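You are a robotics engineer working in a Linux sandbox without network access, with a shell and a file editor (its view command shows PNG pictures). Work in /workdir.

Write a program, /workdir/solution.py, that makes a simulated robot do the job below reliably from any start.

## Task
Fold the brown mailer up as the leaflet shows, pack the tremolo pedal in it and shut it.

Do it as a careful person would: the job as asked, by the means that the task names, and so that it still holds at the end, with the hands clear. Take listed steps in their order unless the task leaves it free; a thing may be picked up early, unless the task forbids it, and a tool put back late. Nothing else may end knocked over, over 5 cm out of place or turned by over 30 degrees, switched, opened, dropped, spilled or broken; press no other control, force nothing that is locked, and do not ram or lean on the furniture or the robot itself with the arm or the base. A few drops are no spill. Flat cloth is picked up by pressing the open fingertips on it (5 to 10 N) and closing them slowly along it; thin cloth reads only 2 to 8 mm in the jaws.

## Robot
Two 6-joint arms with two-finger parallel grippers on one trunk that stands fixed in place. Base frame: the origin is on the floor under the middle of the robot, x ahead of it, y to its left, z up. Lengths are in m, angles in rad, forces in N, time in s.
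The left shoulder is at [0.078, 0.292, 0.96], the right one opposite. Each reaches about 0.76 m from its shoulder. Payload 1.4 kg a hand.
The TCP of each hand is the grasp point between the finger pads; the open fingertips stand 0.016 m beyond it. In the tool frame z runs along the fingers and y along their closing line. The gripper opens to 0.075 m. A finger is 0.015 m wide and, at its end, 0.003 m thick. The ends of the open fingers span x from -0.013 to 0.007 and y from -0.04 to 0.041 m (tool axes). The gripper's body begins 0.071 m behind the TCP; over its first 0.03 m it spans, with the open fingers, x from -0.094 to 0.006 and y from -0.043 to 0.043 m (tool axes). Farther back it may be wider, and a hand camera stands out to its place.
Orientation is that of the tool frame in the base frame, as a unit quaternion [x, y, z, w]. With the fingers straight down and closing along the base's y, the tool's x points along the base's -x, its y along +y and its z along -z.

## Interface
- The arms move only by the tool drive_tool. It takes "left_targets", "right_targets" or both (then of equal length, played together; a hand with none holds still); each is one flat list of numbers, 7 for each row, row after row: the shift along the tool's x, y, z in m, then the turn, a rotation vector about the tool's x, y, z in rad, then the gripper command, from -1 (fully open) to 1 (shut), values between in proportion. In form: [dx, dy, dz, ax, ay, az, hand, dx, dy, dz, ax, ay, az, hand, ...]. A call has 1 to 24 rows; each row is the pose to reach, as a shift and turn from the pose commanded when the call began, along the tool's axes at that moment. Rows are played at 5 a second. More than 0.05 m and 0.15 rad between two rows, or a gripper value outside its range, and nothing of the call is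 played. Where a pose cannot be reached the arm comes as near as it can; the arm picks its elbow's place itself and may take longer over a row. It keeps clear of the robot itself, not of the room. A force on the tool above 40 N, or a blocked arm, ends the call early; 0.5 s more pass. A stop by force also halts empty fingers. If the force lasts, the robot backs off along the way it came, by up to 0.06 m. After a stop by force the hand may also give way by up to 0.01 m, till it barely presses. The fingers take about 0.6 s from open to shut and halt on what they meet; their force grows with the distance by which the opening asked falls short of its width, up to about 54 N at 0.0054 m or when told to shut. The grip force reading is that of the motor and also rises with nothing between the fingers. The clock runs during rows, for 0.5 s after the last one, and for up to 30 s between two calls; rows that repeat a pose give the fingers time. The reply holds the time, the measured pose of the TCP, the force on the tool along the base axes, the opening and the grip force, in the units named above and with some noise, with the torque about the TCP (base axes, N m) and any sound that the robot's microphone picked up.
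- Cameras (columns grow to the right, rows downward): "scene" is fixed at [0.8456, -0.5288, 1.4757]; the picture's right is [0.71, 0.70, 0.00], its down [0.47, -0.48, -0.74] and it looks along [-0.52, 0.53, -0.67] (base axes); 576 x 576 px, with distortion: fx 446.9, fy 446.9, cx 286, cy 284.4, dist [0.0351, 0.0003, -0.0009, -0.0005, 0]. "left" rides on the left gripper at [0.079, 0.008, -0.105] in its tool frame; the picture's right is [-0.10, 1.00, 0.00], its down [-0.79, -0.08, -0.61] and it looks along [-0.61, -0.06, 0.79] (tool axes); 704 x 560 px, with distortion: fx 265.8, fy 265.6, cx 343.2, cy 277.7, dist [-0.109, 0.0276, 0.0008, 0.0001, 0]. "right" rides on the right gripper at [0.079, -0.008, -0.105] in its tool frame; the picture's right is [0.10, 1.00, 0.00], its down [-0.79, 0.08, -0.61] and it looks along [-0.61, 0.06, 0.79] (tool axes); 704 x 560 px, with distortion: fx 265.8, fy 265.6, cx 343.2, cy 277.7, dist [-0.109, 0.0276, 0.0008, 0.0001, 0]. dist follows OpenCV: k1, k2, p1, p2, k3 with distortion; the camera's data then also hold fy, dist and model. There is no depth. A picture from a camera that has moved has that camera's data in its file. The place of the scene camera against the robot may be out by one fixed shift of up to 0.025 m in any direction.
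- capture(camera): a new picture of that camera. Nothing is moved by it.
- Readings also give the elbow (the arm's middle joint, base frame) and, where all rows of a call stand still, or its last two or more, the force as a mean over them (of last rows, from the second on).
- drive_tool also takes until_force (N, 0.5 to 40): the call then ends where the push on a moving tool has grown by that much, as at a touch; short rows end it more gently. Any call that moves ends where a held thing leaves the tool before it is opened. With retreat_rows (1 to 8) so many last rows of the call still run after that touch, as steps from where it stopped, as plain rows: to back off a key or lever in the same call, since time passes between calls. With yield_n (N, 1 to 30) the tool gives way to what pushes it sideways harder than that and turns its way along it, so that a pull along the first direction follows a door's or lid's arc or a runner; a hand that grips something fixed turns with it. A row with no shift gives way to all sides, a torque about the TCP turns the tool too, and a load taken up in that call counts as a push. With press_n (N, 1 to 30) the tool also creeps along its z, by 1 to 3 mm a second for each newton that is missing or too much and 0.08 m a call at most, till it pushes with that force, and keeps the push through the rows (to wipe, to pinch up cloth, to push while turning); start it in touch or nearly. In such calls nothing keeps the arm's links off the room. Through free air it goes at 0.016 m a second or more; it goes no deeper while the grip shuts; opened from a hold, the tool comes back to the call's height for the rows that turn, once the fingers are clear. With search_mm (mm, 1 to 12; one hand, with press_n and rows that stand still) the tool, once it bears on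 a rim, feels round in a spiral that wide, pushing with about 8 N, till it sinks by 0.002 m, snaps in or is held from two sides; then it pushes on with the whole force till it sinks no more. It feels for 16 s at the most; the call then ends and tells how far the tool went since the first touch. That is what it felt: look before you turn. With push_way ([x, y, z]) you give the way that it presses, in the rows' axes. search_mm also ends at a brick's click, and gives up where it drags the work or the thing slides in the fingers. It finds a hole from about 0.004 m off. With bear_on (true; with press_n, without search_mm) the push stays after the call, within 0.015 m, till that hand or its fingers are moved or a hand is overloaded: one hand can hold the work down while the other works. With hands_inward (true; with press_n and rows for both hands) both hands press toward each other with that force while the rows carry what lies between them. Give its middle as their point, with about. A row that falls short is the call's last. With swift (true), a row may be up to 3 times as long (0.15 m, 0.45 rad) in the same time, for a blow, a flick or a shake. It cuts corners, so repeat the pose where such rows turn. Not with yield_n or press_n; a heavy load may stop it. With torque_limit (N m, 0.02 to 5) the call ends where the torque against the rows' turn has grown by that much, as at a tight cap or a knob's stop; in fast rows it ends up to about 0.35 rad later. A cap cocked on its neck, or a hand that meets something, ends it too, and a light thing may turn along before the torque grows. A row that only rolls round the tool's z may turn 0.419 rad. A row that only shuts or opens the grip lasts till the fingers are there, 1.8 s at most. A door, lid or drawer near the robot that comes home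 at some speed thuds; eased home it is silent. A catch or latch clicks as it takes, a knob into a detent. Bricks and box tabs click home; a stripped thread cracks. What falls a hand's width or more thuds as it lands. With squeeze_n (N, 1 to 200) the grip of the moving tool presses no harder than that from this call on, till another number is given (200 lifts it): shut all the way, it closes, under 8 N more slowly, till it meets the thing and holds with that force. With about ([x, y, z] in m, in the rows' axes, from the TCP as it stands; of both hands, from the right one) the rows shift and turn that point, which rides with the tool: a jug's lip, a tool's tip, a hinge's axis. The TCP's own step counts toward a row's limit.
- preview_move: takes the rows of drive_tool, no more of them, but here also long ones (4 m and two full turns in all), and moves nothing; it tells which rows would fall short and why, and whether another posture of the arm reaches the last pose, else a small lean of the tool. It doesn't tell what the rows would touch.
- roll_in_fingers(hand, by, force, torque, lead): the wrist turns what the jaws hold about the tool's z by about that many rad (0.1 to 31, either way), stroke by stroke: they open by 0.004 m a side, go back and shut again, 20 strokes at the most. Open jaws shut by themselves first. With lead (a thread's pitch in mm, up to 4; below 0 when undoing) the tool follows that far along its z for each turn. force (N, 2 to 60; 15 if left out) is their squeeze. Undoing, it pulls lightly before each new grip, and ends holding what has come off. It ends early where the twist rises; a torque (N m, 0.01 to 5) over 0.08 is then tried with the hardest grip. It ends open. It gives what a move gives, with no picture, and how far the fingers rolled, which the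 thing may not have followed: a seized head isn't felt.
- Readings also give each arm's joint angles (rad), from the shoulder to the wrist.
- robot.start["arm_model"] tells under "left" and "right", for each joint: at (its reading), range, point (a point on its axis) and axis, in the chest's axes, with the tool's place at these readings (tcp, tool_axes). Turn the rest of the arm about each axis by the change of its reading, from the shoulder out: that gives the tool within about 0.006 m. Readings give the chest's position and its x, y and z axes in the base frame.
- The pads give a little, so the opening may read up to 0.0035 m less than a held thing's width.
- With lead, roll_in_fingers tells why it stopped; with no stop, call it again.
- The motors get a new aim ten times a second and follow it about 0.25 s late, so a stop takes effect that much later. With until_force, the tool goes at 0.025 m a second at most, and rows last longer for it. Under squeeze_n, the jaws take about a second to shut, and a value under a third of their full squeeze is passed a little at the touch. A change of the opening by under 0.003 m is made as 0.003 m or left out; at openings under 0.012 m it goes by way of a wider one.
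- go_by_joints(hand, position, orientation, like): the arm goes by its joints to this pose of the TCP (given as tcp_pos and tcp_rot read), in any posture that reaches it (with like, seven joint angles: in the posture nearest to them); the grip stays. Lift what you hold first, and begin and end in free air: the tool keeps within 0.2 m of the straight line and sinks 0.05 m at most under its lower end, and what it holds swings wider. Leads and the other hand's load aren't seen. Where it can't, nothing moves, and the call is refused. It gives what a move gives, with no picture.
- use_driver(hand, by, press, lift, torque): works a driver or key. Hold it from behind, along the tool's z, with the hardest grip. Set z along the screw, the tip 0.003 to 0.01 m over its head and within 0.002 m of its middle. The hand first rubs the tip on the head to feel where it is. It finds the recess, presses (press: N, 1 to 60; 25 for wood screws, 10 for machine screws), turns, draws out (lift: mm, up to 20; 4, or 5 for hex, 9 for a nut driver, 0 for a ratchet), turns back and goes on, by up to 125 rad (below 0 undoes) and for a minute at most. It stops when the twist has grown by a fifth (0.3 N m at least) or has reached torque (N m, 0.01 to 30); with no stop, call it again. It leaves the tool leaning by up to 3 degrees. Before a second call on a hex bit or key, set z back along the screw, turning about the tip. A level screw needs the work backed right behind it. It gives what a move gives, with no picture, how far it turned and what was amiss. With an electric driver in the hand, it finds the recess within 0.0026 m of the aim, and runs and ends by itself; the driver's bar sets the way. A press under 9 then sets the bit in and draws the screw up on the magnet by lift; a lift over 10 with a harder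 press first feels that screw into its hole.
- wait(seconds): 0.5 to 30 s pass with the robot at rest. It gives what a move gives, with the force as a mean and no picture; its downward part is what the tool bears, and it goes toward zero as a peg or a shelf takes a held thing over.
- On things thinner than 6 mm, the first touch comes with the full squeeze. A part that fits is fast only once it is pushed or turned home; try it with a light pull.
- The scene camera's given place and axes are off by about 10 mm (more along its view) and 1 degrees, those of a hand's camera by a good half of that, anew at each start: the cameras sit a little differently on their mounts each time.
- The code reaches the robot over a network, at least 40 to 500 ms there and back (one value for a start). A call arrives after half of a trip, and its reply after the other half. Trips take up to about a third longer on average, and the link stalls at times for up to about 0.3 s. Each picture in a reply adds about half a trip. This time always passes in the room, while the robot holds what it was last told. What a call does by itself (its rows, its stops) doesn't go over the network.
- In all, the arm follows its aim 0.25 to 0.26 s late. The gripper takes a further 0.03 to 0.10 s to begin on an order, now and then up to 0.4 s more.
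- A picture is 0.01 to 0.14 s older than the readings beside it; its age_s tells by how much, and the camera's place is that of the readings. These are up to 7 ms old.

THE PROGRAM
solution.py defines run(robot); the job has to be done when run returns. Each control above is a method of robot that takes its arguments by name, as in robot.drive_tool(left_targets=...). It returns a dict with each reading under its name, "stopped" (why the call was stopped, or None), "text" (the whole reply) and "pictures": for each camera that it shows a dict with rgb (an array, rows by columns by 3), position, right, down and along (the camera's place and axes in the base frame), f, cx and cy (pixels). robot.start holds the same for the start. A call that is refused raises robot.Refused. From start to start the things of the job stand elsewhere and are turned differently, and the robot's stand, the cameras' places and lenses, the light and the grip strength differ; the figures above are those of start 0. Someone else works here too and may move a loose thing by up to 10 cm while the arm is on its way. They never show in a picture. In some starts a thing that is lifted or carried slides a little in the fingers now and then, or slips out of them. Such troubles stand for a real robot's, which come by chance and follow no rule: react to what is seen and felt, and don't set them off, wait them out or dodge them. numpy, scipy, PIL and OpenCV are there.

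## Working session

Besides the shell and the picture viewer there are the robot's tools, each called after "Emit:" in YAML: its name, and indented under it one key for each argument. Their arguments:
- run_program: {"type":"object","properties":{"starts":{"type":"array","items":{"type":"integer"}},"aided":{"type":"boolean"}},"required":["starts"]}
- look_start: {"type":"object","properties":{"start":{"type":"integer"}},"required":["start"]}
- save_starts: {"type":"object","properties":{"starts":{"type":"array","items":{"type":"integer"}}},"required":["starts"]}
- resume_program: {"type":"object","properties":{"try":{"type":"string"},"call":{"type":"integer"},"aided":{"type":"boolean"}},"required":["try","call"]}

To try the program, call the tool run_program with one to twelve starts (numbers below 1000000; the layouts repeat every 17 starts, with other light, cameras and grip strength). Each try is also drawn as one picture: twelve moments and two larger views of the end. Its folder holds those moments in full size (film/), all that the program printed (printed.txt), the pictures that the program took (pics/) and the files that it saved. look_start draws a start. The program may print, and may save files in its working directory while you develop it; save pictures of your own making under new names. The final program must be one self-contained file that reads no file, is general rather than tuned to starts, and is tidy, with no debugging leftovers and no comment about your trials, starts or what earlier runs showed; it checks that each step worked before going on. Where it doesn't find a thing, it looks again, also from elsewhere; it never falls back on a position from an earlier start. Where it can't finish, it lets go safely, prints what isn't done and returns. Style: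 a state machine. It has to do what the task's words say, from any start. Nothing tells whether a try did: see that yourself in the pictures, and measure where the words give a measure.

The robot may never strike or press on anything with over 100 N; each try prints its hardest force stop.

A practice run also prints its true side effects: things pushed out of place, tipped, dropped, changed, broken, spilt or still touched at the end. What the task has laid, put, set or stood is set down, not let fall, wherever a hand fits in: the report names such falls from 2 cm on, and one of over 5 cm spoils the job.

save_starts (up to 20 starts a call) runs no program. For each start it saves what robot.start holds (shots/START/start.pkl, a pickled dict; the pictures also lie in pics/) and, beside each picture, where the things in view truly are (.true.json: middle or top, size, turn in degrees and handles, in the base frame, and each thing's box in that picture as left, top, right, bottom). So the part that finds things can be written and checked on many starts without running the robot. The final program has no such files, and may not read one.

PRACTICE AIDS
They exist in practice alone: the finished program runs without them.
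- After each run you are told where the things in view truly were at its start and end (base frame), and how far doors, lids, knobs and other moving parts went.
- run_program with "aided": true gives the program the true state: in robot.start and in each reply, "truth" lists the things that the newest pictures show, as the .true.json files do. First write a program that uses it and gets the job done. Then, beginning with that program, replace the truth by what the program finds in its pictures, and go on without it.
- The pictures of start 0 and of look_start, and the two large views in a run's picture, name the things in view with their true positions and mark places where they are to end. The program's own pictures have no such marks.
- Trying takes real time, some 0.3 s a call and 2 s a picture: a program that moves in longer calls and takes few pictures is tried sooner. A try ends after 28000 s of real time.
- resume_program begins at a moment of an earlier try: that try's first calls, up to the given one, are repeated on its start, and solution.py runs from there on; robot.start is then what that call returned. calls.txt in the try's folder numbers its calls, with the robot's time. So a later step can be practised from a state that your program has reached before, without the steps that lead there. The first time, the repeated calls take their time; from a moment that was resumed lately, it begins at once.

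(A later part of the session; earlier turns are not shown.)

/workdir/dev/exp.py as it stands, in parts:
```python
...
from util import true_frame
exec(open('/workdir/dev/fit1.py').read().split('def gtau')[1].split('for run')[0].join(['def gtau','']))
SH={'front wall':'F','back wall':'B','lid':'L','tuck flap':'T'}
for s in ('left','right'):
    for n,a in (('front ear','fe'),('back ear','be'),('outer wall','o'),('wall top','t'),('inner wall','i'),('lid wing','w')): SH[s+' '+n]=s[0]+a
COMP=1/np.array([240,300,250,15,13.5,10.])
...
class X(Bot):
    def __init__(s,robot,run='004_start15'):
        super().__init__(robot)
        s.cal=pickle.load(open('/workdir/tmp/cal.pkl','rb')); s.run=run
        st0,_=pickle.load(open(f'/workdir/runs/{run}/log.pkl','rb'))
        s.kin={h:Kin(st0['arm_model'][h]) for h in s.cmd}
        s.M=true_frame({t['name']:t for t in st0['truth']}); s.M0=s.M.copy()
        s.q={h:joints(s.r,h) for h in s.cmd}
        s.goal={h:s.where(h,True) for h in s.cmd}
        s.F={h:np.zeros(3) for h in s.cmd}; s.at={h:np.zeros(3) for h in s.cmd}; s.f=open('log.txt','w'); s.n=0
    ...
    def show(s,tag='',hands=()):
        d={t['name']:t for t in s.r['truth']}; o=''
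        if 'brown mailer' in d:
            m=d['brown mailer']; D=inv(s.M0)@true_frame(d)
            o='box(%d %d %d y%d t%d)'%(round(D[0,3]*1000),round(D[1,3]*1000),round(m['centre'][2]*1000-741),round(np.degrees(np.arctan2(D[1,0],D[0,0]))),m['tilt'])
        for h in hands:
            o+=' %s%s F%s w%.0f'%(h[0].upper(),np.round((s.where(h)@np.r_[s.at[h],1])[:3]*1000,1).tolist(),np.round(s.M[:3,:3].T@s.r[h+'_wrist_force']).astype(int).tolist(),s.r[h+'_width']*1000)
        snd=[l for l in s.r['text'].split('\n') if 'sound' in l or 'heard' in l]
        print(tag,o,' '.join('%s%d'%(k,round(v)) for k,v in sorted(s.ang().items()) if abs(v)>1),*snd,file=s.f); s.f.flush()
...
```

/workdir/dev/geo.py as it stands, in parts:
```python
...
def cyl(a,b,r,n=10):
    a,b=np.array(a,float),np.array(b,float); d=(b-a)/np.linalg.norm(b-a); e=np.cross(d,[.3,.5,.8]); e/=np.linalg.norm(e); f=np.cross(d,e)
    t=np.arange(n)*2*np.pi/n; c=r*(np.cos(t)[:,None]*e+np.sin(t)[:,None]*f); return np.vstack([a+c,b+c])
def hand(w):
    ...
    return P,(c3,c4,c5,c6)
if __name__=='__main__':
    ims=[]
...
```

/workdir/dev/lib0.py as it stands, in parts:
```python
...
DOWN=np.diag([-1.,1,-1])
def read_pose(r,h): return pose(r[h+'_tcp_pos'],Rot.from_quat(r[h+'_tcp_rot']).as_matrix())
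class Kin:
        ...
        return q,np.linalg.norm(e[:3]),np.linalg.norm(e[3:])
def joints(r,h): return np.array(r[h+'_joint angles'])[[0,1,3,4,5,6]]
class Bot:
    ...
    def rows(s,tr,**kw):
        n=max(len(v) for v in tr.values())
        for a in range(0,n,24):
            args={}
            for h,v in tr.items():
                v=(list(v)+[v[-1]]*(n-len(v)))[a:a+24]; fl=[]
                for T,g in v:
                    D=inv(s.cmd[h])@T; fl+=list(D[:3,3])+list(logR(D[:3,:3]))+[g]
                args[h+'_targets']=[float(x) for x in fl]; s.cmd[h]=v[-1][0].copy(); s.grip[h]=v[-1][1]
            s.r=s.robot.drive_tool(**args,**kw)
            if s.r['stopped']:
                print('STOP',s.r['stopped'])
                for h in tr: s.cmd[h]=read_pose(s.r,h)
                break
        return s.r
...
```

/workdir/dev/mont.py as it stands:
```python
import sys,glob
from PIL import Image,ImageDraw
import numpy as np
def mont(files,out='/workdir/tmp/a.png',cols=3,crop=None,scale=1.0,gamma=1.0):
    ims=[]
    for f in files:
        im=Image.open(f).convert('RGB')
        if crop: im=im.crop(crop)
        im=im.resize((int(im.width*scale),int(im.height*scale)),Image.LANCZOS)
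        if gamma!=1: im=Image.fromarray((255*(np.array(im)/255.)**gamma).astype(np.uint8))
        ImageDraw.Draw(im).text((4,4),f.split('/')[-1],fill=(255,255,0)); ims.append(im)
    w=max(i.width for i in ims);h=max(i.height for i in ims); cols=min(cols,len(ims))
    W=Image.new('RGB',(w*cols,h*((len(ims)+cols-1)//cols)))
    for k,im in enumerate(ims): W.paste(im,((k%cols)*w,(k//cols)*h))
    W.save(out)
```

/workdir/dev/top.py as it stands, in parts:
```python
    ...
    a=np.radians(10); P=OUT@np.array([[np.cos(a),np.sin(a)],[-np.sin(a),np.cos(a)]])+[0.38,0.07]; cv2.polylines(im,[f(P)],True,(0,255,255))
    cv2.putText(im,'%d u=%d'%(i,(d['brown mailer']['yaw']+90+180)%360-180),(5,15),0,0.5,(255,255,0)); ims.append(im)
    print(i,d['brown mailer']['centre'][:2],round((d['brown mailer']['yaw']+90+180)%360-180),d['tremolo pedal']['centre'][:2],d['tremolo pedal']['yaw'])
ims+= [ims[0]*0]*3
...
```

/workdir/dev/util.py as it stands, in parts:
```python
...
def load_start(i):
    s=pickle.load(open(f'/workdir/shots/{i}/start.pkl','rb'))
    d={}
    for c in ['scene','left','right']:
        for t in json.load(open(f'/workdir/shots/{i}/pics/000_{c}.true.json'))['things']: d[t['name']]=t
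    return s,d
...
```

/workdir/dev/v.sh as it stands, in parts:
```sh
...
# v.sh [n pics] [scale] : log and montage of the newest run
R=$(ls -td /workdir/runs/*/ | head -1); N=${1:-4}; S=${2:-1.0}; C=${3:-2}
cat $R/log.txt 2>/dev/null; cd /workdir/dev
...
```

View /workdir/tmp/a.png

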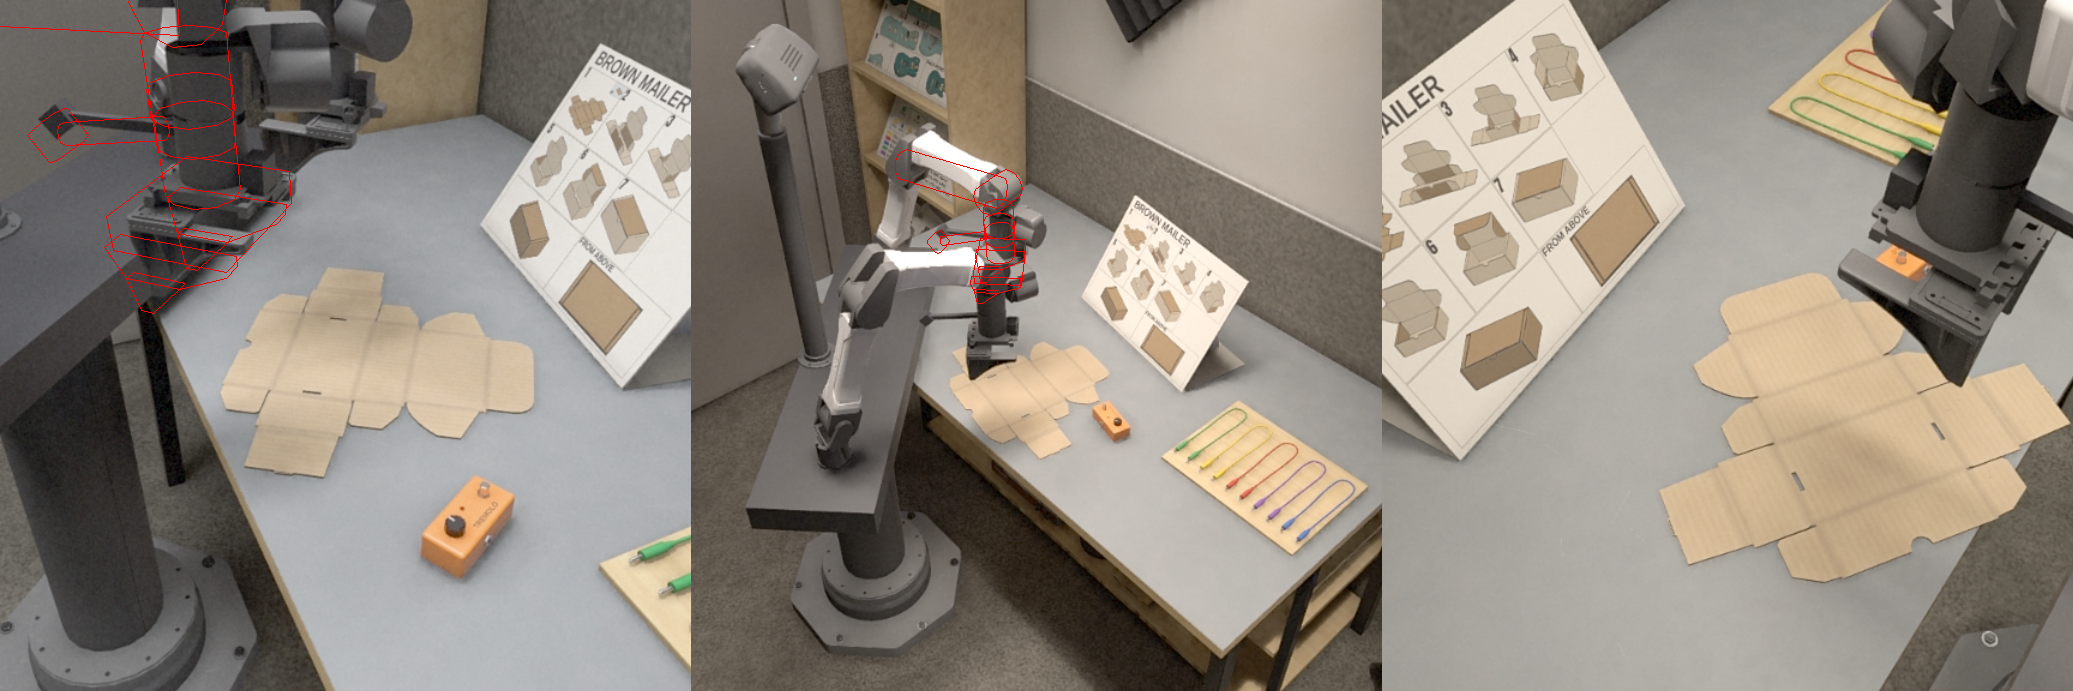

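```bash
cd /workdir/dev; sed -i "s/P\['m5'\]=.*/P['m5']=cyl(c5-A[4]*20,c5-A[4]*88,30)/" geo.py
mkdir -p src ../tmp/ck
cat > src/a_base.py <<'E'
from dataclasses import dataclass

import cv2
import numpy as np
from scipy.ndimage import map_coordinates
from scipy.optimize import least_squares
from scipy.spatial.transform import Rotation

LEFT, RIGHT = 1, -1
NAME = {LEFT: "left", RIGHT: "right"}
TABLE_Z = 740.0


class Failed(Exception):
    """A step did not work and cannot be mended."""


# ---------------------------------------------------------------- poses

def rotation(vector):
    return cv2.Rodrigues(np.asarray(vector, float))[0]


def rotation_vector(R):
    return Rotation.from_matrix(R).as_rotvec()


def rx(degrees):
    return rotation([np.radians(degrees), 0, 0])


def ry(degrees):
    return rotation([0, np.radians(degrees), 0])


def rz(degrees):
    return rotation([0, 0, np.radians(degrees)])


def pose(p=(0, 0, 0), R=np.eye(3)):
    T = np.eye(4)
    T[:3, :3], T[:3, 3] = R, p
    return T


def inverse(T):
    return pose(-T[:3, :3].T @ T[:3, 3], T[:3, :3].T)


def apply(T, points):
    return np.asarray(points, float) @ T[:3, :3].T + T[:3, 3]


def flat_pose(x, y, degrees):
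    """A frame that lies on the table."""
    return pose([x, y, TABLE_Z], rz(degrees))


def heading(T):
    return np.degrees(np.arctan2(T[1, 0], T[0, 0]))


def nearest_rotation(R):
    u, _, vt = np.linalg.svd(R)
    return u @ vt


# ---------------------------------------------------------------- the mailer

CARD = 2.7
WALL_U, WALL_END, LID_END, TUCK_END = 46.4, 104.5, 194.0, 246.0
EAR_V, EAR_END, WING_V = 80.0, 123.0, 72.2
OUTER_V, TOP_V, INNER_V, SIDE_END = 83.3, 141.4, 148.0, 204.7
HEIGHT = WALL_END - WALL_U


@dataclass
class Panel:
    parent: object      # key of the panel that it hangs on
    hinge: tuple        # a point of its crease, in the flat blank
    axis: tuple         # the axis about which it folds
    outline: np.ndarray


def make_panels():
    def whole(half):
        half = np.array(half, float)
        return np.vstack([half, half[::-1] * [1, -1]])

    notch = [(-WALL_END, 10.5), (-100.5, 9.7), (-97.1, 7.4), (-94.8, 4), (-94, 1)]
    tuck = [(TUCK_END, 48), (244.6, 55.5), (240.4, 62), (234.2, 66), (227, 67.5), (LID_END, 67.5)]
    ear = np.array([(50, EAR_V), (50, 120), (53, EAR_END), (86.3, EAR_END), (101.3, 98), (102, EAR_V)])
    wing = np.array([(107, WING_V), (110, 87), (117.6, 100), (130, 112), (145, 121.3), (169.2, 121.3),
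                     (187.2, WING_V)])
    outer = np.array([(47.7, OUTER_V), (47.7, TOP_V), (-47.7, TOP_V), (-47.7, OUTER_V)])
    top = np.array([(43.5, TOP_V), (43.5, INNER_V), (-43.5, INNER_V), (-43.5, TOP_V)])
    inner = np.array([(43.5, INNER_V), (41, SIDE_END), (9, SIDE_END), (9, 207), (-9, 207), (-9, SIDE_END),
                      (-41, SIDE_END), (-43.5, INNER_V)])
    panels = {
        "base": Panel(None, (0, 0), (0, 0), whole([(WALL_U, OUTER_V), (-WALL_U, OUTER_V)])),
        "front": Panel("base", (-WALL_U, 0), (0, 1), whole([(-WALL_U, EAR_V), (-WALL_END, EAR_V)] + notch)),
        "back": Panel("base", (WALL_U, 0), (0, -1), whole([(WALL_END, EAR_V), (WALL_U, EAR_V)])),
        "lid": Panel("back", (WALL_END, 0), (0, -1), whole([(LID_END, WING_V), (WALL_END, WING_V)])),
        "tuck": Panel("lid", (LID_END, 0), (0, -1), whole(tuck)),
    }
    for s in (LEFT, RIGHT):
        panels["front ear", s] = Panel("front", (0, s * EAR_V), (s, 0), ear * [-1, s])
        panels["back ear", s] = Panel("back", (0, s * EAR_V), (s, 0), ear * [1, s])
        panels["wing", s] = Panel("lid", (0, s * WING_V), (s, 0), wing * [1, s])
        panels["outer", s] = Panel("base", (0, s * OUTER_V), (s, 0), outer * [1, s])
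        panels["top", s] = Panel(("outer", s), (0, s * TOP_V), (s, 0), top * [1, s])
        panels["inner", s] = Panel(("top", s), (0, s * INNER_V), (s, 0), inner * [1, s])
    return panels


PANELS = make_panels()


def panel_poses(angles):
    """For each panel, the motion that takes it from the flat blank to where these crease angles put it."""
    poses = {"base": np.eye(4)}
    for key, panel in PANELS.items():
        if panel.parent:
            R = rotation(np.radians(angles.get(key, 0.0)) * np.array([*panel.axis, 0]))
            hinge = np.array([*panel.hinge, CARD / 2])
            poses[key] = poses[panel.parent] @ pose(hinge - R @ hinge, R)
    return poses


# ---------------------------------------------------------------- the arms

TIP = pose([1, 0, 16])      # midway between the fingertips, in the tool frame
OPEN = 75.0
COMPLIANCE = 1e-3 / np.array([240, 300, 250, 15, 13.5, 10])      # of the joints, rad per N mm
LINK_MASS = (1.47, 0.98, 0.47, 0.4, 0.7)
MOVING_JOINTS = [0, 1, 3, 4, 5, 6]


class Arm:
    """Kinematics of one arm, with the corrections that take its readings to where it truly is."""

    def __init__(self, start, side):
        self.name = NAME[side]
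        model = start["arm_model"][self.name]
        chest = pose(np.array(start["chest position"]) * 1000, nearest_rotation(np.array(start["chest axes"]).T))
        self.home = np.array(model["at"])[MOVING_JOINTS]
        self.limits = np.array(model["range"])[MOVING_JOINTS]
        self.points = apply(chest, np.array(model["point"])[MOVING_JOINTS] * 1000)
        axes = np.array(model["axis"])[MOVING_JOINTS] @ chest[:3, :3].T
        self.axes = axes / np.linalg.norm(axes, axis=1)[:, None]
        self.tool = chest @ pose(np.array(model["tcp"]) * 1000, nearest_rotation(np.array(model["tool_axes"]).T))
        self.offset, self.sag = np.zeros(6), np.zeros(6)
        self.stand = np.eye(4)
        self.read(start)
        self.width = OPEN
        self.stay()

    def read(self, reply):
        self.reading = pose(np.array(reply[self.name + "_tcp_pos"]) * 1000,
                            Rotation.from_quat(reply[self.name + "_tcp_rot"]).as_matrix())
        self.q = self.solve(self.reading, np.array(reply[self.name + "_joint angles"])[MOVING_JOINTS])[0]
        self.felt = np.array(reply[self.name + "_wrist_force"])
        self.opening = reply[self.name + "_width"] * 1000

    def stay(self):
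        """Take the measured pose as the commanded one."""
        self.commanded, self.goal, self.force = self.reading, self.tip(), np.zeros(3)

    def chain(self, q):
        T, points, axes = np.eye(4), [], []
        for point, axis, angle in zip(self.points, self.axes, q - self.home):
            points.append(apply(T, point))
            axes.append(T[:3, :3] @ axis)
            R = rotation(axis * angle)
            T = T @ pose(point - R @ point, R)
        return T @ self.tool, np.array(points), np.array(axes)

    def solve(self, target, q):
        """Joint angles near q for a pose of the tool, and the miss in mm that remains."""
        q = np.array(q, float)
        for _ in range(40):
            T, points, axes = self.chain(q)
            miss = np.r_[target[:3, 3] - T[:3, 3], 200 * rotation_vector(target[:3, :3] @ T[:3, :3].T)]
            if np.abs(miss).max() < 0.01:
                break
            J = np.vstack([np.cross(axes, T[:3, 3] - points).T, 200 * axes.T])
            step = np.linalg.solve(J.T @ J + 10 * np.eye(6), J.T @ miss)
            q += step * min(1, 0.4 / np.abs(step).max())
        return q, np.linalg.norm(miss)

    def weight_torques(self, q):
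        T, points, axes = self.chain(q)
        centres = [*((points[1:4] + points[2:5]) / 2), points[5], apply(T, [-40, 0, -110])]
        torques = np.zeros(6)
        for link, (centre, mass) in enumerate(zip(centres, LINK_MASS), 2):
            torques[:link] += np.sum(np.cross(centre - points[:link], [0, 0, -9.81e-3 * mass]) * axes[:link], 1)
        return torques

    def true_tool(self, q):
        return self.stand @ self.chain(q + self.offset + self.sag * self.weight_torques(q))[0]

    def tip(self):
        return self.true_tool(self.q) @ TIP

    def joints_for(self, tip, q, force=np.zeros(3), contact=np.zeros(3)):
        """The joint angles to ask for so that the fingertips are at tip and push with force at contact."""
        q, miss = self.solve(inverse(self.stand) @ tip @ inverse(TIP), q)
        T, points, axes = self.chain(q)
        strain = COMPLIANCE * (np.cross(axes, apply(T @ TIP, contact) - points) @ force)
        return q - self.offset - self.sag * self.weight_torques(q) + strain, miss

    def room(self, q):
        """How far the tightest joint is from its end, in degrees."""
        return np.degrees(np.minimum(q - self.limits[:, 0], self.limits[:, 1] - q).min())


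def tilt(out=0, back=0, yaw=0, turn=0):
    """A hand's orientation: fingers down, turned by yaw, leant toward +u (back), then toward -v (out), turned again."""
    return rz(turn) @ rx(out) @ ry(back) @ rz(yaw) @ np.diag([-1.0, 1, -1])


@dataclass
class Way:
    """A waypoint in the mailer's frame. What is left out stays as it is."""
    p: object = None        # where the working point of the fingers goes
    R: object = None
    width: float = None
    force: object = None    # what the fingers are to exert there
    finger: int = 0         # the working point is on the tip of this finger (along the tool's y), 0: between them
    x: float = 0.0          # and this far along the tip


class Body:
    """Moves the hands in the mailer's frame. Moves are written for its right side and mirrored for the left."""

    def __init__(self, robot):
        self.robot = robot
        self.arms = {side: Arm(robot.start, side) for side in (LEFT, RIGHT)}
        self.box = np.eye(4)
        self.side = RIGHT

    @property
    def work(self):
        return self.arms[self.side]

    @property
    def hold(self):
        return self.arms[-self.side]

    def mirrored(self, T):
        flip = np.diag([1.0, -self.side, 1, 1])
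        return flip @ T @ flip

    def to_world(self, T):
        return self.box @ self.mirrored(T)

    def to_box(self, T):
        return self.mirrored(inverse(self.box) @ T)

    def box_vector(self, vector):
        return self.box[:3, :3].T @ vector * [1, -self.side, 1]

    def where(self, arm, finger=0, x=0.0):
        return apply(self.to_box(arm.tip()), [x, finger * arm.width / 2, 0])

    def call(self, name, **arguments):
        reply = getattr(self.robot, name)(**arguments)
        for arm in self.arms.values():
            if arm.name + "_tcp_pos" in reply:
                arm.read(reply)
        return reply

    def plan(self, arm, ways, step, turn):
        """Rows (commanded pose, width) that take an arm through the waypoints."""
        rows, q = [], arm.q
        T, width, force = self.to_box(arm.goal), arm.width, self.box_vector(arm.force)
        for way in ways:
            R, width_1, force_1 = (new if new is not None else old for new, old in
                                   ((way.R, T[:3, :3]), (way.width, width), (way.force, force)))
            start = apply(T, [way.x, way.finger * width / 2, 0])
            shift = np.zeros(3) if way.p is None else np.array(way.p, float) - start
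            spin = rotation_vector(T[:3, :3].T @ R)
            count = int(np.ceil(max(np.linalg.norm(shift) / step, np.degrees(np.linalg.norm(spin)) / turn,
                                    np.linalg.norm(force_1 - force) / 3,
                                    abs(width_1 - width) / (8 if way.finger else 25), 0.5)))
            R_0 = T[:3, :3]
            for t in np.arange(1, count + 1) / count:
                opening = width + t * (width_1 - width)
                contact = np.array([way.x, way.finger * opening / 2, 0])
                R_t = R_0 @ rotation(t * spin)
                T = pose(start + t * shift - R_t @ contact, R_t)
                push = self.box[:3, :3] @ ((force + t * (force_1 - force)) * [1, -self.side, 1])
                q, _ = arm.joints_for(self.to_world(T), q, push, contact * [1, -self.side, 1])
                rows.append((arm.chain(q)[0], opening, self.to_world(T), push))
            width, force = width_1, np.array(force_1, float)
        return rows

    def move(self, work=(), hold=(), step=25.0, turn=7.0, settle=0, **options):
        """Play waypoints for either hand or both. Tells whether they were played to the end."""
        plans = {arm: self.plan(arm, ways, step, turn) for arm, ways in ((self.work, work), (self.hold, hold)) if ways}
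        count = max(map(len, plans.values())) + settle
        for first in range(0, count, 24):
            targets = {}
            for arm, rows in plans.items():
                numbers = []
                for k in range(first, min(count, first + 24)):
                    commanded, arm.width, arm.goal, arm.force = rows[min(k, len(rows) - 1)]
                    change = inverse(arm.commanded) @ commanded
                    numbers += [*change[:3, 3] / 1000, *rotation_vector(change[:3, :3]), 1 - 2 * arm.width / OPEN]
                arm.commanded = commanded
                targets[arm.name + "_targets"] = [float(n) for n in numbers]
            reply = self.call("drive_tool", **targets, **options)
            if reply["stopped"] or "out of reach" in reply["text"]:
                for arm in plans:
                    arm.stay()
                return False
        return True
E
cat > harness.py <<'E'
"development harness: truth instead of perception, checkpoints, logs"
import sys,glob,pickle,os,types,json
sys.path.insert(0,'/workdir/dev')
import numpy as np
def load():
    m=types.ModuleType('sol'); sys.modules['sol']=m
    src='\n\n'.join(open(f).read() for f in sorted(glob.glob('/workdir/dev/src/*.py')))
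    open('/workdir/tmp/sol_all.py','w').write(src)
    exec(compile(src,'/workdir/tmp/sol_all.py','exec'),m.__dict__); return m
S=load()
KEY={'front wall':'front','back wall':'back','lid':'lid','tuck flap':'tuck'}; SH={'front':'F','back':'B','lid':'L','tuck':'T'}
for s,n in ((1,'left'),(-1,'right')):
    for a,k,c in (('front ear','front ear','fe'),('back ear','back ear','be'),('outer wall','outer','o'),('wall top','top','t'),('inner wall','inner','i'),('lid wing','wing','w')):
        KEY[n+' '+a]=(k,s); SH[k,s]=n[0]+c
class Dev(S.Job):
    def setup(s,robot):
        s.log=open('log.txt','w'); s.trace=[]; s.verbose=True
    def absorb(s,r):
        if not r.get('truth'): return
        s.seen=set()
        for t in r['truth']:
            if t['name']=='brown mailer': s.tbox=S.flat_pose(t['centre'][0]*1000,t['centre'][1]*1000,t['yaw']+90); s.ttilt=(t['tilt'],t['centre'][2]*1000-741)
            elif t['name']=='tremolo pedal': s.tpedal=t
            elif t['name'][13:] in KEY: s.tang[KEY[t['name'][13:]]]=t['now']; s.seen.add(KEY[t['name'][13:]])
    def call(s,name,**a):
        r=super().call(name,**a); s.ncall+=1; s.absorb(r); s.time=r.get('time',s.time)
        odd=[l for l in r['text'].split('\n') if any(w in l for w in ('sound','heard','short','stopped','click'))]
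        if odd: s.say('   !!',' | '.join(odd)[:260])
        return r
    def say(s,*a): print(*a,file=s.log); s.log.flush()
    def plan(s,arm,ways,step,turn):
        rows=super().plan(arm,ways,step,turn); s.last[arm.name]=(ways[-1],rows); return rows
    def move(s,work=(),hold=(),**k):
        s.last={}; a0=dict(s.tang); ok=super().move(work,hold,**k)
        f=sys._getframe(1); o='%d %s:'%(s.ncall,f.f_code.co_name[:10])
        for arm in (s.work,s.hold):
            if arm.name in s.last:
                w=s.last[arm.name][0]; o+=' %s%s F%s w%.0f'%(arm.name[0].upper(),np.round(s.where(arm,w.finger,w.x)).astype(int).tolist(),np.round(s.box_vector(arm.felt)).astype(int).tolist(),arm.opening)
        D=S.inverse(s.box)@s.tbox; e=np.round([D[0,3],D[1,3],S.heading(D),*s.ttilt]).astype(int)
        if np.abs(e).max()>1: o+=' box%s'%e.tolist()
        o+=' '+' '.join('%s%d'%(SH[k],round(v)) for k,v in s.tang.items() if abs(v-s.shown.get(k,0))>2.5)
        s.shown.update({k:v for k,v in s.tang.items() if abs(v-s.shown.get(k,0))>2.5})
        s.trace.append(dict(call=s.ncall,tag=f.f_code.co_name,rows={n:[(r[0],r[1],r[2]) for r in v[1]] for n,v in s.last.items()},now={a.name:(a.q,a.width,a.tip()) for a in s.arms.values()},box=s.tbox,a0=a0,a1=dict(s.tang)))
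        if s.verbose: s.say(o.replace(', ',','))
        return ok
    def snap(s,*cams):
        for c in cams: s.call('capture',camera=c)
    def checkpoint(s,name):
        s.call('wait',seconds=0.5)
        s.say('== %s call %d t=%.0f'%(name,s.ncall,s.time),' '.join('%s%d'%(SH[k],round(v)) for k,v in s.tang.items() if abs(v)>2))
        d={k:v for k,v in s.__dict__.items() if k not in('robot','log','trace')}
        pickle.dump(d,open('/workdir/tmp/ck/%s.pkl'%ckname(s.lastreply()),'wb'))
    def lastreply(s): return dict(time=s.time,left_tcp_pos=s.arms[1].reading[:3,3]/1000)
    def finish(s):
        pickle.dump((s.arms,s.trace),open('trace.pkl','wb'))
def ckname(r): return '%.1f_%d_%d'%(r['time'],round(r['left_tcp_pos'][0]*1e4),round(r['left_tcp_pos'][1]*1e4))
class Aided(Dev):
    def locate(s,*a,**k): s.box=s.tbox.copy(); s.angles=dict(s.tang)
def make(robot,cls=Aided,cal='004_start15'):
    if robot.start['time']>0:
        j=cls.__new__(cls); j.__dict__.update(pickle.load(open('/workdir/tmp/ck/%s.pkl'%ckname(robot.start),'rb'))); j.robot=robot
    else:
        j=cls(robot); j.ncall=0; j.tang={}; j.shown={}; j.time=0; j.absorb(robot.start)
        if cal:
            C=pickle.load(open('/workdir/tmp/cal.pkl','rb'))
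            for a in j.arms.values():
                x=C[cal,a.name][0]; a.offset=x[:6]; a.sag=x[15:21]; a.stand=S.pose([x[12]*1000,x[13]*1000,0],S.rotation([0,0,x[14]])); a.stay()
            j.locate()
    j.setup(robot); return j
def play(robot,steps,**k):
    j=make(robot,**k)
    try:
        for st in steps:
            name,*args=st if isinstance(st,tuple) else (st,)
            if callable(name): name(j); continue
            getattr(j,name)(*args); j.checkpoint(name+str(args or ''))
    finally: j.finish()
    return j
E
cat > clear.py <<'E'
"clearances along a trace: clear.py [run dir] ; or a fake run of solution.py with no argument"
import sys,os; sys.path.insert(0,'/workdir/dev')
from harness import *
import geo,cv2
from scipy.spatial import ConvexHull,cKDTree
from scipy.spatial.transform import Rotation
def surface(V,d=7):
    H=ConvexHull(V); out=[V]
    for t in H.simplices:
        a,b,c=V[t]; n=int(max(np.linalg.norm(b-a),np.linalg.norm(c-a),np.linalg.norm(c-b))/d)+1
        i,j=np.triu_indices(n+1); out.append(a+np.outer(i/n,b-a)+np.outer((n-j)/n,c-a))
    P=np.vstack(out); _,k=np.unique(np.round(P/(d*.6)),axis=0,return_index=True); return np.vstack([V,P[k]])
HC={}
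def cloud(arm,tip,w,q):
    q,miss=arm.solve(tip@S.inverse(S.TIP),q); T,P,A=arm.chain(q); wi=int(round(w/2))*2
    if wi not in HC: HC[wi]={n:surface(v,3.5 if n[0]=='f' else 7) for n,v in geo.hand(wi).items()}
    C={n:S.apply(T,v) for n,v in HC[wi].items()}
    c6=S.apply(T,[-44,0,0]); c5=P[4]+A[4]*((c6-P[4])@A[4]); c4=P[3]+A[3]*((c5-P[3])@A[3]); c3=P[2]+A[2]*((c4-P[2])@A[2])
    for n,a,b,r in (('m6',c6-T[:3,2]*150,c6-T[:3,2]*195,32),('m5',c5-A[4]*20,c5-A[4]*88,30),('m4',c4-A[3]*40,c4+A[3]*40,33),('fore',c4,c3,33)):
        C[n]=np.vstack([geo.cyl(a+(b-a)*t,a+(b-a)*(t+.1),r,16) for t in np.linspace(0,.9,5)]+[[a,b]])
    return C,q,miss
SDF={}
for k,p in S.PANELS.items():
    im=np.ones((900,900),np.uint8); cv2.fillPoly(im,[np.round(p.outline[:,::-1]+400).astype(np.int32)],0); SDF[k]=cv2.distanceTransform(im,cv2.DIST_L2,5)
def check(arms,trace,card=True,skip=()):
    arms={a.name:a for a in arms.values()}; state=None
    for t in trace:
        if state is None: state={n:(v[2],v[1],v[0]) for n,v in t['now'].items()}
        n=max(len(v) for v in t['rows'].values()); worst={}
        def note(k,v,lim):
            if v<lim and v<worst.get(k,1e9): worst[k]=v
        for i in sorted(set(list(range(0,n,2))+[n-1])):
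            C={}
            for h in arms:
                if h in t['rows']:
                    r=t['rows'][h][min(i,len(t['rows'][h])-1)]; state[h]=(r[2],r[1],state[h][2])
                C[h],q,miss=cloud(arms[h],*state[h]); state[h]=(*state[h][:2],q)
                if h not in t['rows']: continue
                m=np.degrees(np.minimum(q-arms[h].limits[:,0],arms[h].limits[:,1]-q)); note('%s j%d'%(h[0],m.argmin()+1),m.min(),8); note(h[0]+' miss',-miss,-1)
                note(h[0]+' elbow',np.degrees(3.05-q[2]),20)
                for p,V in C[h].items():
                    if not(p[0]=='f' and p[-1]=='0'): note('%s.%s table'%(h[0],p),V[:,2].min()-740,8)
                    if p not in('cam','stalk'):
                        k=(V[:,2]>830)&(V[:,2]<905)
                        if k.any(): note('%s.%s body'%(h[0],p),V[k,0].min()-120,15)
            names={h:np.concatenate([[p]*len(V) for p,V in C[h].items()]) for h in C}; A={h:np.vstack(list(C[h].values())) for h in C}
            d,k=cKDTree(A['left']).query(A['right'],distance_upper_bound=30); j=d.argmin()
            if d[j]<30: note('L.%s R.%s'%(names['left'][k[j]],names['right'][j]),d[j],20)
            if card and i==n-1:
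                PP=S.panel_poses(t['a1'])
                for h in arms:
                    for k,T in PP.items():
                        V=S.apply(S.inverse(t['box']@T),A[h]); ij=np.clip(np.round(V[:,:2]+400).astype(int),0,899)
                        d=np.hypot(SDF[k][ij[:,0],ij[:,1]],np.maximum(np.abs(V[:,2]-1.35)-1.35,0)); j=d.argmin()
                        if not(k=='base' and names[h][j][0]=='f'): note('%s.%s~%s'%(h[0],names[h][j],SH.get(k,k)),d[j],3)
        if worst: print(t['call'],t['tag'][:10],'; '.join('%s %.0f'%kv for kv in worst.items()))
class Fake:
    def __init__(s,i=15):
        s.start=pickle.load(open(f'/workdir/runs/004_start{i}/log.pkl','rb'))[0] if i in(6,8,15) else pickle.load(open(f'/workdir/shots/{i}/start.pkl','rb'))
        s.r=dict(s.start,text='',stopped=None); s.arms={n:S.Arm(s.start,k) for k,n in S.NAME.items()}
    def put(s,n,T):
        a=s.arms[n]; a.reading=T; a.q=a.solve(T,a.q)[0]
        s.r[n+'_tcp_pos']=T[:3,3]/1000; s.r[n+'_tcp_rot']=Rotation.from_matrix(T[:3,:3]).as_quat(); s.r[n+'_joint angles']=np.insert(a.q,2,0)
    def drive_tool(s,**k):
        for n,a in s.arms.items():
            if n+'_targets' in k:
                R=np.reshape(k[n+'_targets'],(-1,7)); T0=a.reading; P=np.eye(4)
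                for r in R:
                    D=S.pose(r[:3]*1000,S.rotation(r[3:6])); E=S.inverse(P)@D; P=D; s.put(n,T0@D)
                    if np.linalg.norm(E[:3,3])>49 or np.linalg.norm(S.rotation_vector(E[:3,:3]))>0.149: print('LONG ROW',n)
                s.r[n+'_width']=(1-R[-1,6])*0.0375
        s.r['time']+=len(R)*.2+.8; return dict(s.r)
    def wait(s,seconds): s.r['time']+=seconds; return dict(s.r)
    def capture(s,camera): return dict(s.r)
if __name__=='__main__':
    if len(sys.argv)>1:
        d=sys.argv[1] if sys.argv[1]!='last' else max(glob.glob('/workdir/runs/*/'),key=os.path.getmtime)
        check(*pickle.load(open(d+'/trace.pkl','rb')))
    else:
        os.chdir('/workdir/tmp'); ns={}; exec(open('/workdir/solution.py').read(),ns); ns['run'](Fake())
        check(*pickle.load(open('trace.pkl','rb')),card=False)
E
cat > src/c_job.py <<'E'
class Job(Body):
    def __init__(self, robot):
        super().__init__(robot)
        self.angles = {}

    def ready(self):
        self.move(work=[Way([0, -170, 90], tilt(10), 60)], hold=[Way([0, 70, 90], tilt(-30, 0, -90), 0)])

    def press(self, u, v, R, force=18, over=20):
        """Hold the card down with the shut fingers of the holding hand."""
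        self.move(hold=[Way([u, v, over], R, 0), Way([u, v, 3]), Way(force=[0, 0, -force])], step=15)

    def let_go(self, height=20):
        u, v, _ = self.where(self.hold)
        self.move(hold=[Way(force=[0, 0, 0]), Way([u, v, height])])

    def get_under(self, u, edge, lift):
        """Lift a flat flap by friction on its edge, and roll the fingertip's other corner under it."""
        def corner(v, z, R=None, force=None, width=None):
            return Way([u, v, z], R, width, force, finger=-1, x=-6)

        self.move([corner(edge - 6, 30, tilt(6, 2, turn=12), width=60), corner(edge - 6, 6)])
        self.move([corner(edge - 6, -6)], step=5, settle=1)
        table = self.where(self.work, -1, -6)[2] + 0.6
        self.move([corner(edge - 6, table, force=[0, 0, -2]), corner(edge, table, force=[0, 2, -2]),
                   corner(edge, table, force=[0, 3.5, -2])], step=4, settle=1)
        z = table + lift
        self.move([corner(edge + 0.5, z, force=[0, 3.5, 0.5]), corner(edge + 1, z, tilt(15, -30, turn=12)),
                   corner(edge + 1, z, tilt(30, -30)), corner(edge + 1, z, tilt(48, -30, turn=-5))], step=4, turn=6)
        self.move([corner(edge + 16, table + 9, force=[0, 1, 0])], step=5)
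        return table

    def break_wall(self, end):
        """First fold of the front (end -1) or the back (end 1) wall, from under its ear."""
        table = self.get_under(end * 70 + 6, -EAR_END, 10)
        R = tilt(48, -15)
        self.move([Way([end * 88, -84, table + 3], R, force=[0, 2, 0], finger=-1)], step=6)
        for angle, v in ((10, -78), (20, -72), (35, -70), (52, -70)):
            self.move([Way(self.on_wall(end, angle, v) + [0, 0, table], force=[0, 2, 3], finger=-1)], step=6)
        self.move([Way(self.on_wall(end, 10, -72), force=[0, 0, 0], finger=-1)])
        self.move([Way([end * 90, -135, 8], finger=-1), Way([end * 90, -135, 10], tilt(45, -10), 0)])

    @staticmethod
    def on_wall(end, angle, v, radius=45.0, off=3.0):
        a = np.radians(angle)
        return np.array([end * (WALL_U + radius * np.cos(a) + off * np.sin(a)), v,
                         CARD / 2 + radius * np.sin(a) - off * np.cos(a)])
E
cat > ../solution.py <<'E'
import sys; sys.path.insert(0,'/workdir/dev')
from harness import *
def run(robot):
    play(robot,['ready',('press',-10,15,S.tilt(-40,-10,-90)),('break_wall',1),lambda j:j.snap('scene')])
E
python3 clear.py; cat ../tmp/log.txt
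```

```text
1 ready: R[0,-170,90] F[0,1,0] w60 L[0,70,90] F[0,0,0] w0 
== ready call 2 t=4 
3 press: L[-39,51,-23] F[0,0,0] w0 
== press[-10, 15, array([[-6.03020831e-17,  9.84807753e-01,  1.73648178e-01],
       [ 7.66044443e-01,  1.11618897e-01, -6.33022222e-01],
       [-6.42787610e-01,  1.33022222e-01, -7.54406507e-01]])] call 4 t=8 
5 get_under: R[76,-129,6] F[0,1,0] w60 
6 get_under: R[76,-129,-6] F[0,1,0] w60 
7 get_under: R[77,-110,-8] F[0,1,0] w60 
8 get_under: R[74,-112,10] F[0,1,0] w60 
9 get_under: R[75,-104,5] F[0,1,0] w60 
10 break_wall: R[87,-79,0] F[0,1,0] w60 
11 break_wall: R[92,-69,10] F[0,1,0] w60 
12 break_wall: R[91,-63,18] F[0,1,0] w60 
13 break_wall: R[86,-61,29] F[0,1,0] w60 
14 break_wall: R[78,-62,39] F[0,1,0] w60 
15 break_wall: R[91,-72,6] F[0,1,0] w60 
16 break_wall: R[90,-135,10] F[0,1,0] w0 
== break_wall[1] call 17 t=30 
```

```bash
cd /workdir; sed -i "s/j.checkpoint(name+str(args or ''))/j.checkpoint(name+str([a for a in args if np.isscalar(a)] or ''))/" dev/harness.py; cat > dev/v.sh <<'E'
#!/bin/bash
# v.sh [n pics] [scale] [cols]: log, clearances and montage of the newest run
R=$(ls -d /workdir/runs/*/ | tail -1); N=${1:-2}; S=${2:-0.8}; C=${3:-2}
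cat $R/log.txt 2>/dev/null; cd /workdir/dev
[ -n "$CL" ] && python3 clear.py $R
[ $N -gt 0 ] && python3 -c "
from mont import *
f=sorted(glob.glob('$R/pics/*.png'),key=lambda s:int(s.split('/')[-1].split('_')[0]))[-$N:]
mont(f,scale=$S,cols=$C,gamma=0.8)"; true
E
```

```text
(no output)
```

Emit:
run_program:
  starts: [15]
  aided: true

```text
start 15: the program ran to its end; ended at 30 s after 18 calls; force stops 0; side effects: pedal box is still touched; picture: runs/023_start15/film.png
truly, at the start (base frame, m): brown mailer middle [0.38, 0.055, 0.741], turned -80.0 degrees; tremolo pedal middle [0.605, -0.161, 0.756], turned 73.0 degrees; brown mailer inside top [0.384, 0.055, 0.743], turned -80.0 degrees; brown mailer left front ear middle [0.29, 0.141, 0.741], turned to -0.0 degrees (shut 90.0, open 0.0); brown mailer left outer wall middle [0.361, 0.166, 0.741], turned to -0.0 degrees (shut 90.0, open 0.0); brown mailer front wall middle [0.306, 0.042, 0.741], turned to 0.0 degrees (shut 90.0, open 0.0); brown mailer right front ear middle [0.324, -0.056, 0.741], turned to -0.0 degrees (shut 90.0, open 0.0); brown mailer left wall top middle [0.355, 0.198, 0.741], turned to -0.0 degrees (shut 90.0, open 0.0); brown mailer right inner wall middle [0.41, -0.119, 0.741], turned to -0.0 degrees (shut 90.0, open 0.0); brown mailer right wall top middle [0.404, -0.088, 0.741], turned to -0.0 degrees (shut 90.0, open 0.0); brown mailer right outer wall middle [0.399, -0.056, 0.741], turned to -0.0 degrees (shut 90.0, open 0.0); brown mailer left inner wall middle [0.35, 0.229, 0.741], turned to -0.0 degrees (shut 90.0, open 0.0); brown mailer left back ear middle [0.436, 0.166, 0.741], turned to 0.0 degrees (shut 90.0, open 0.0); brown mailer back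 wall middle [0.454, 0.068, 0.741], turned to -0.0 degrees (shut 90.0, open 0.0); brown mailer right back ear middle [0.469, -0.031, 0.741], turned to 0.0 degrees (shut 90.0, open 0.0); brown mailer left lid wing middle [0.511, 0.172, 0.741], turned to 0.0 degrees (shut 90.0, open 0.0)
truly, at the end (base frame, m): brown mailer middle [0.38, 0.054, 0.741], turned -80.0 degrees; tremolo pedal middle [0.605, -0.161, 0.756], turned 73.0 degrees; brown mailer inside top [0.384, 0.055, 0.743], turned -80.0 degrees; brown mailer right back ear middle [0.47, -0.032, 0.742], turned to 0.0 degrees (shut 90.0, open 0.0); brown mailer front wall middle [0.306, 0.041, 0.742], turned to 0.1 degrees (shut 90.0, open 0.0); brown mailer right lid wing middle [0.543, -0.012, 0.742], turned to -0.0 degrees (shut 90.0, open 0.0); brown mailer left outer wall middle [0.361, 0.165, 0.742], turned to 0.0 degrees (shut 90.0, open 0.0); brown mailer right wall top middle [0.405, -0.089, 0.742], turned to -0.0 degrees (shut 90.0, open 0.0); brown mailer back wall middle [0.455, 0.067, 0.741], turned to 0.0 degrees (shut 90.0, open 0.0); brown mailer right inner wall middle [0.41, -0.12, 0.742], turned to -0.0 degrees (shut 90.0, open 0.0); brown mailer right outer wall middle [0.4, -0.057, 0.741], turned to 0.0 degrees (shut 90.0, open 0.0); brown mailer left front ear middle [0.29, 0.14, 0.742], turned to 0.0 degrees (shut 90.0, open 0.0); brown mailer left back ear middle [0.436, 0.165, 0.741], turned to 0.0 degrees (shut 90.0, open 0.0); brown mailer left wall top middle [0.356, 0.197, 0.742], turned to -0.0 degrees (shut 90.0, open 0.0); tremolo footswitch middle [0.611, -0.134, 0.778], slid to -0.0 (shut 0.0, open 0.003); brown mailer right front ear middle [0.325, -0.057, 0.742], turned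 to 0.0 degrees (shut 90.0, open 0.0)
truly, parts that move: brown mailer left front ear turns from 90 (shut) to 0 (open) degrees: -0 at the start, -0 to -0 on the way, 0 at the end; brown mailer left outer wall turns from 90 (shut) to 0 (open) degrees: -0 at the start, -0 to -0 on the way, 0 at the end; brown mailer front wall turns from 90 (shut) to 0 (open) degrees: 0 at the start, 0 to 0.1 on the way, 0.1 at the end; brown mailer right front ear turns from 90 (shut) to 0 (open) degrees: -0 at the start, -0 to -0 on the way, 0 at the end; brown mailer left wall top turns from 90 (shut) to 0 (open) degrees: -0 at the start, -0 to -0 on the way, -0 at the end; brown mailer right inner wall turns from 90 (shut) to 0 (open) degrees: -0 at the start, -0 to -0 on the way, -0 at the end; brown mailer right wall top turns from 90 (shut) to 0 (open) degrees: -0 at the start, -0 to -0 on the way, -0 at the end; brown mailer right outer wall turns from 90 (shut) to 0 (open) degrees: -0 at the start, -0 to -0 on the way, 0 at the end
```

```bash
cd /workdir; CL=1 dev/v.sh 0
```

```text
1 ready: R[0,-170,91] F[0,0,0] w60 L[0,70,90] F[0,0,0] w0 
== ready call 2 t=5 
3 press: L[-14,17,1] F[-3,5,26] w0 
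== press[-10, 15] call 4 t=10 
5 get_under: R[75,-128,6] F[-3,-1,1] w60 
6 get_under: R[75,-128,-3] F[-1,0,5] w60 
7 get_under: R[76,-119,-2] F[4,-1,5] w60 
8 get_under: R[73,-113,14] F[0,1,1] w60 
9 get_under: R[75,-105,9] F[0,-1,1] w60 
10 break_wall: R[88,-81,5] F[-2,0,1] w60 
11 break_wall: R[93,-72,13] F[0,0,1] w60 
12 break_wall: R[91,-66,20] F[2,0,-1] w60 
13 break_wall: R[87,-62,31] F[0,0,-2] w60 
14 break_wall: R[78,-62,42] F[2,1,0] w60 
15 break_wall: R[91,-71,8] F[0,-1,1] w60 
16 break_wall: R[90,-135,12] F[-2,0,0] w0 
== break_wall[1] call 17 t=30 
6 get_under r.f10~B 0
7 get_under r.f10~B 2; r.f-10~rbe 0
8 get_under r.f-10~rbe 0
9 get_under r.f-10~rbe 0
10 break_wall r.f-10~B 2; r.f-10~rbe 0
11 break_wall r.f-10~B 0; r.f-10~rbe 0
15 break_wall r.f-10~B 1
```

```bash
cd /workdir; python3 - <<'E'
import re
s=open('dev/harness.py').read()
s=s.replace("""    def move(s,work=(),hold=(),**k):
        s.last={}""","""    fine=0
    def move(s,work=(),hold=(),**k):
        if s.fine and work and not hold and len(work)>1:
            for w in work: ok=s.move1([w],**k)
            return ok
        return s.move1(work,hold,**k)
    def move1(s,work=(),hold=(),**k):
        s.last={}""").replace("sys._getframe(1)","sys._getframe(2)").replace("abs(v-s.shown.get(k,0))>2.5","abs(v-s.shown.get(k,0))>(0.9 if s.fine else 2.5)")
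open('dev/harness.py','w').write(s)
E
cat > solution.py <<'E'
import sys; sys.path.insert(0,'/workdir/dev')
from harness import *
Way=S.Way; tilt=S.tilt
def t(j):
    j.fine=1
    for u,lam,N in ((76,10,3),(70,10,2),(-64,10,3)):
        edge=-123
        def corner(v, z, R=None, force=None, width=None): return Way([u, v, z], R, width, force, finger=-1, x=-6)
        j.move([corner(edge - 6, 30, tilt(lam, 2, turn=12),[0,0,0], width=60), corner(edge - 6, 6)])
        j.move([corner(edge - 6, -6)], step=5, settle=1)
        table = j.where(j.work, -1, -6)[2] + 0.6
        j.move([corner(edge, table, force=[0, 1.5, -1.5]), corner(edge, table, force=[0, N, -1.5])], step=4, settle=1)
        if u==76: j.snap('right')
        j.move([corner(edge,table+z,force=[0,N,0.5]) for z in (2,5,8,11,14)],step=4)
def run(robot):
    play(robot,[t])
E
```

```text
(no output)
```

Emit:
resume_program:
  try: "023_start15"
  call: 4
  aided: true

```text
start 15: the program crashed; ended at 10 s after 0 calls; force stops 0; side effects: pedal box is still touched; picture: runs/024_start15/film.png
truly, at the start (base frame, m): brown mailer middle [0.38, 0.055, 0.741], turned -80.0 degrees; tremolo pedal middle [0.605, -0.161, 0.756], turned 73.0 degrees; brown mailer inside top [0.384, 0.055, 0.743], turned -80.0 degrees; brown mailer left front ear middle [0.29, 0.141, 0.741], turned to -0.0 degrees (shut 90.0, open 0.0); brown mailer left outer wall middle [0.361, 0.166, 0.741], turned to -0.0 degrees (shut 90.0, open 0.0); brown mailer front wall middle [0.306, 0.042, 0.741], turned to 0.0 degrees (shut 90.0, open 0.0); brown mailer right front ear middle [0.324, -0.056, 0.741], turned to -0.0 degrees (shut 90.0, open 0.0); brown mailer left wall top middle [0.355, 0.198, 0.741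], turned to -0.0 degrees (shut 90.0, open 0.0); brown mailer right inner wall middle [0.41, -0.119, 0.741], turned to -0.0 degrees (shut 90.0, open 0.0); brown mailer right wall top middle [0.404, -0.088, 0.741], turned to -0.0 degrees (shut 90.0, open 0.0); brown mailer right outer wall middle [0.399, -0.056, 0.741], turned to -0.0 degrees (shut 90.0, open 0.0); brown mailer left inner wall middle [0.35, 0.229, 0.741], turned to -0.0 degrees (shut 90.0, open 0.0); brown mailer left back ear middle [0.436, 0.166, 0.741], turned to 0.0 degrees (shut 90.0, open 0.0); brown mailer back wall middle [0.454, 0.068, 0.741], turned to -0.0 degrees (shut 90.0, open 0.0); brown mailer right back ear middle [0.469, -0.031, 0.741], turned to 0.0 degrees (shut 90.0, open 0.0); brown mailer left lid wing middle [0.511, 0.172, 0.741], turned to 0.0 degrees (shut 90.0, open 0.0)
truly, at the end (base frame, m): brown mailer middle [0.38, 0.054, 0.741], turned -80.0 degrees; tremolo pedal middle [0.605, -0.161, 0.756], turned 73.0 degrees; brown mailer inside top [0.384, 0.055, 0.743], turned -80.0 degrees; brown mailer front wall middle [0.306, 0.041, 0.742], turned to 0.1 degrees (shut 90.0, open 0.0); brown mailer left outer wall middle [0.361, 0.165, 0.741], turned to 0.0 degrees (shut 90.0, open 0.0); brown mailer back wall middle [0.455, 0.067, 0.741], turned to 0.0 degrees (shut 90.0, open 0.0); brown mailer left front ear middle [0.29, 0.14, 0.742], turned to 0.0 degrees (shut 90.0, open 0.0); brown mailer right inner wall middle [0.41, -0.12, 0.742], turned to -0.0 degrees (shut 90.0, open 0.0); brown mailer right wall top middle [0.405, -0.089, 0.742], turned to -0.0 degrees (shut 90.0, open 0.0); brown mailer left back ear middle [0.436, 0.165, 0.741], turned to 0.0 degrees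 (shut 90.0, open 0.0); brown mailer left wall top middle [0.355, 0.197, 0.742], turned to -0.0 degrees (shut 90.0, open 0.0); brown mailer right outer wall middle [0.399, -0.057, 0.741], turned to 0.0 degrees (shut 90.0, open 0.0); brown mailer right front ear middle [0.324, -0.057, 0.742], turned to 0.0 degrees (shut 90.0, open 0.0); brown mailer right back ear middle [0.47, -0.032, 0.742], turned to 0.0 degrees (shut 90.0, open 0.0); brown mailer left inner wall middle [0.35, 0.228, 0.742], turned to -0.0 degrees (shut 90.0, open 0.0); brown mailer lid middle [0.527, 0.08, 0.742], turned to -0.0 degrees (shut 90.0, open 0.0)
truly, parts that move: brown mailer left front ear turns from 90 (shut) to 0 (open) degrees: -0 at the start, -0 to -0 on the way, 0 at the end; brown mailer left outer wall turns from 90 (shut) to 0 (open) degrees: -0 at the start, -0 to -0 on the way, 0 at the end; brown mailer front wall turns from 90 (shut) to 0 (open) degrees: 0 at the start, 0 to 0.1 on the way, 0.1 at the end; brown mailer right front ear turns from 90 (shut) to 0 (open) degrees: -0 at the start, -0 to -0 on the way, 0 at the end; brown mailer left wall top turns from 90 (shut) to 0 (open) degrees: -0 at the start, -0 to -0 on the way, -0 at the end; brown mailer right inner wall turns from 90 (shut) to 0 (open) degrees: -0 at the start, -0 to -0 on the way, -0 at the end; brown mailer right wall top turns from 90 (shut) to 0 (open) degrees: -0 at the start, -0 to -0 on the way, -0 at the end; brown mailer right outer wall turns from 90 (shut) to 0 (open) degrees: -0 at the start, -0 to -0 on the way, 0 at the end
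Traceback (most recent call last):
  File "solution.py", line 16, in run
    play(robot,[t])
    ~~~~^^^^^^^^^^^
  File "/workdir/dev/harness.py", line 77, in play
    j=make(robot,**k)
  File "/workdir/dev/harness.py", line 67, in make
    j=cls.__new__(cls); j.__dict__.update(pickle.load(open('/workdir/tmp/ck/%s.pkl'%ckname(robot.start),'rb'))); j.robot=robot
                                                      ~~~~^^^^^^^^^^^^^^^^^^^^^^^^^^^^^^^^^^^^^^^^^^^^^^^^^^^
FileNotFoundError: [Errno 2] No such file or directory: '/workdir/tmp/ck/9.6_3576_737.pkl'
```

```bash
cd /workdir; dev/v.sh 1 1 1
```

```text
Traceback (most recent call last):
  File "<string>", line 4, in <module>
    mont(f,scale=1,cols=1,gamma=0.8)
    ~~~~^^^^^^^^^^^^^^^^^^^^^^^^^^^^
  File "/workdir/dev/mont.py", line 12, in mont
    w=max(i.width for i in ims);h=max(i.height for i in ims); cols=min(cols,len(ims))
ValueError: max() iterable argument is empty
```

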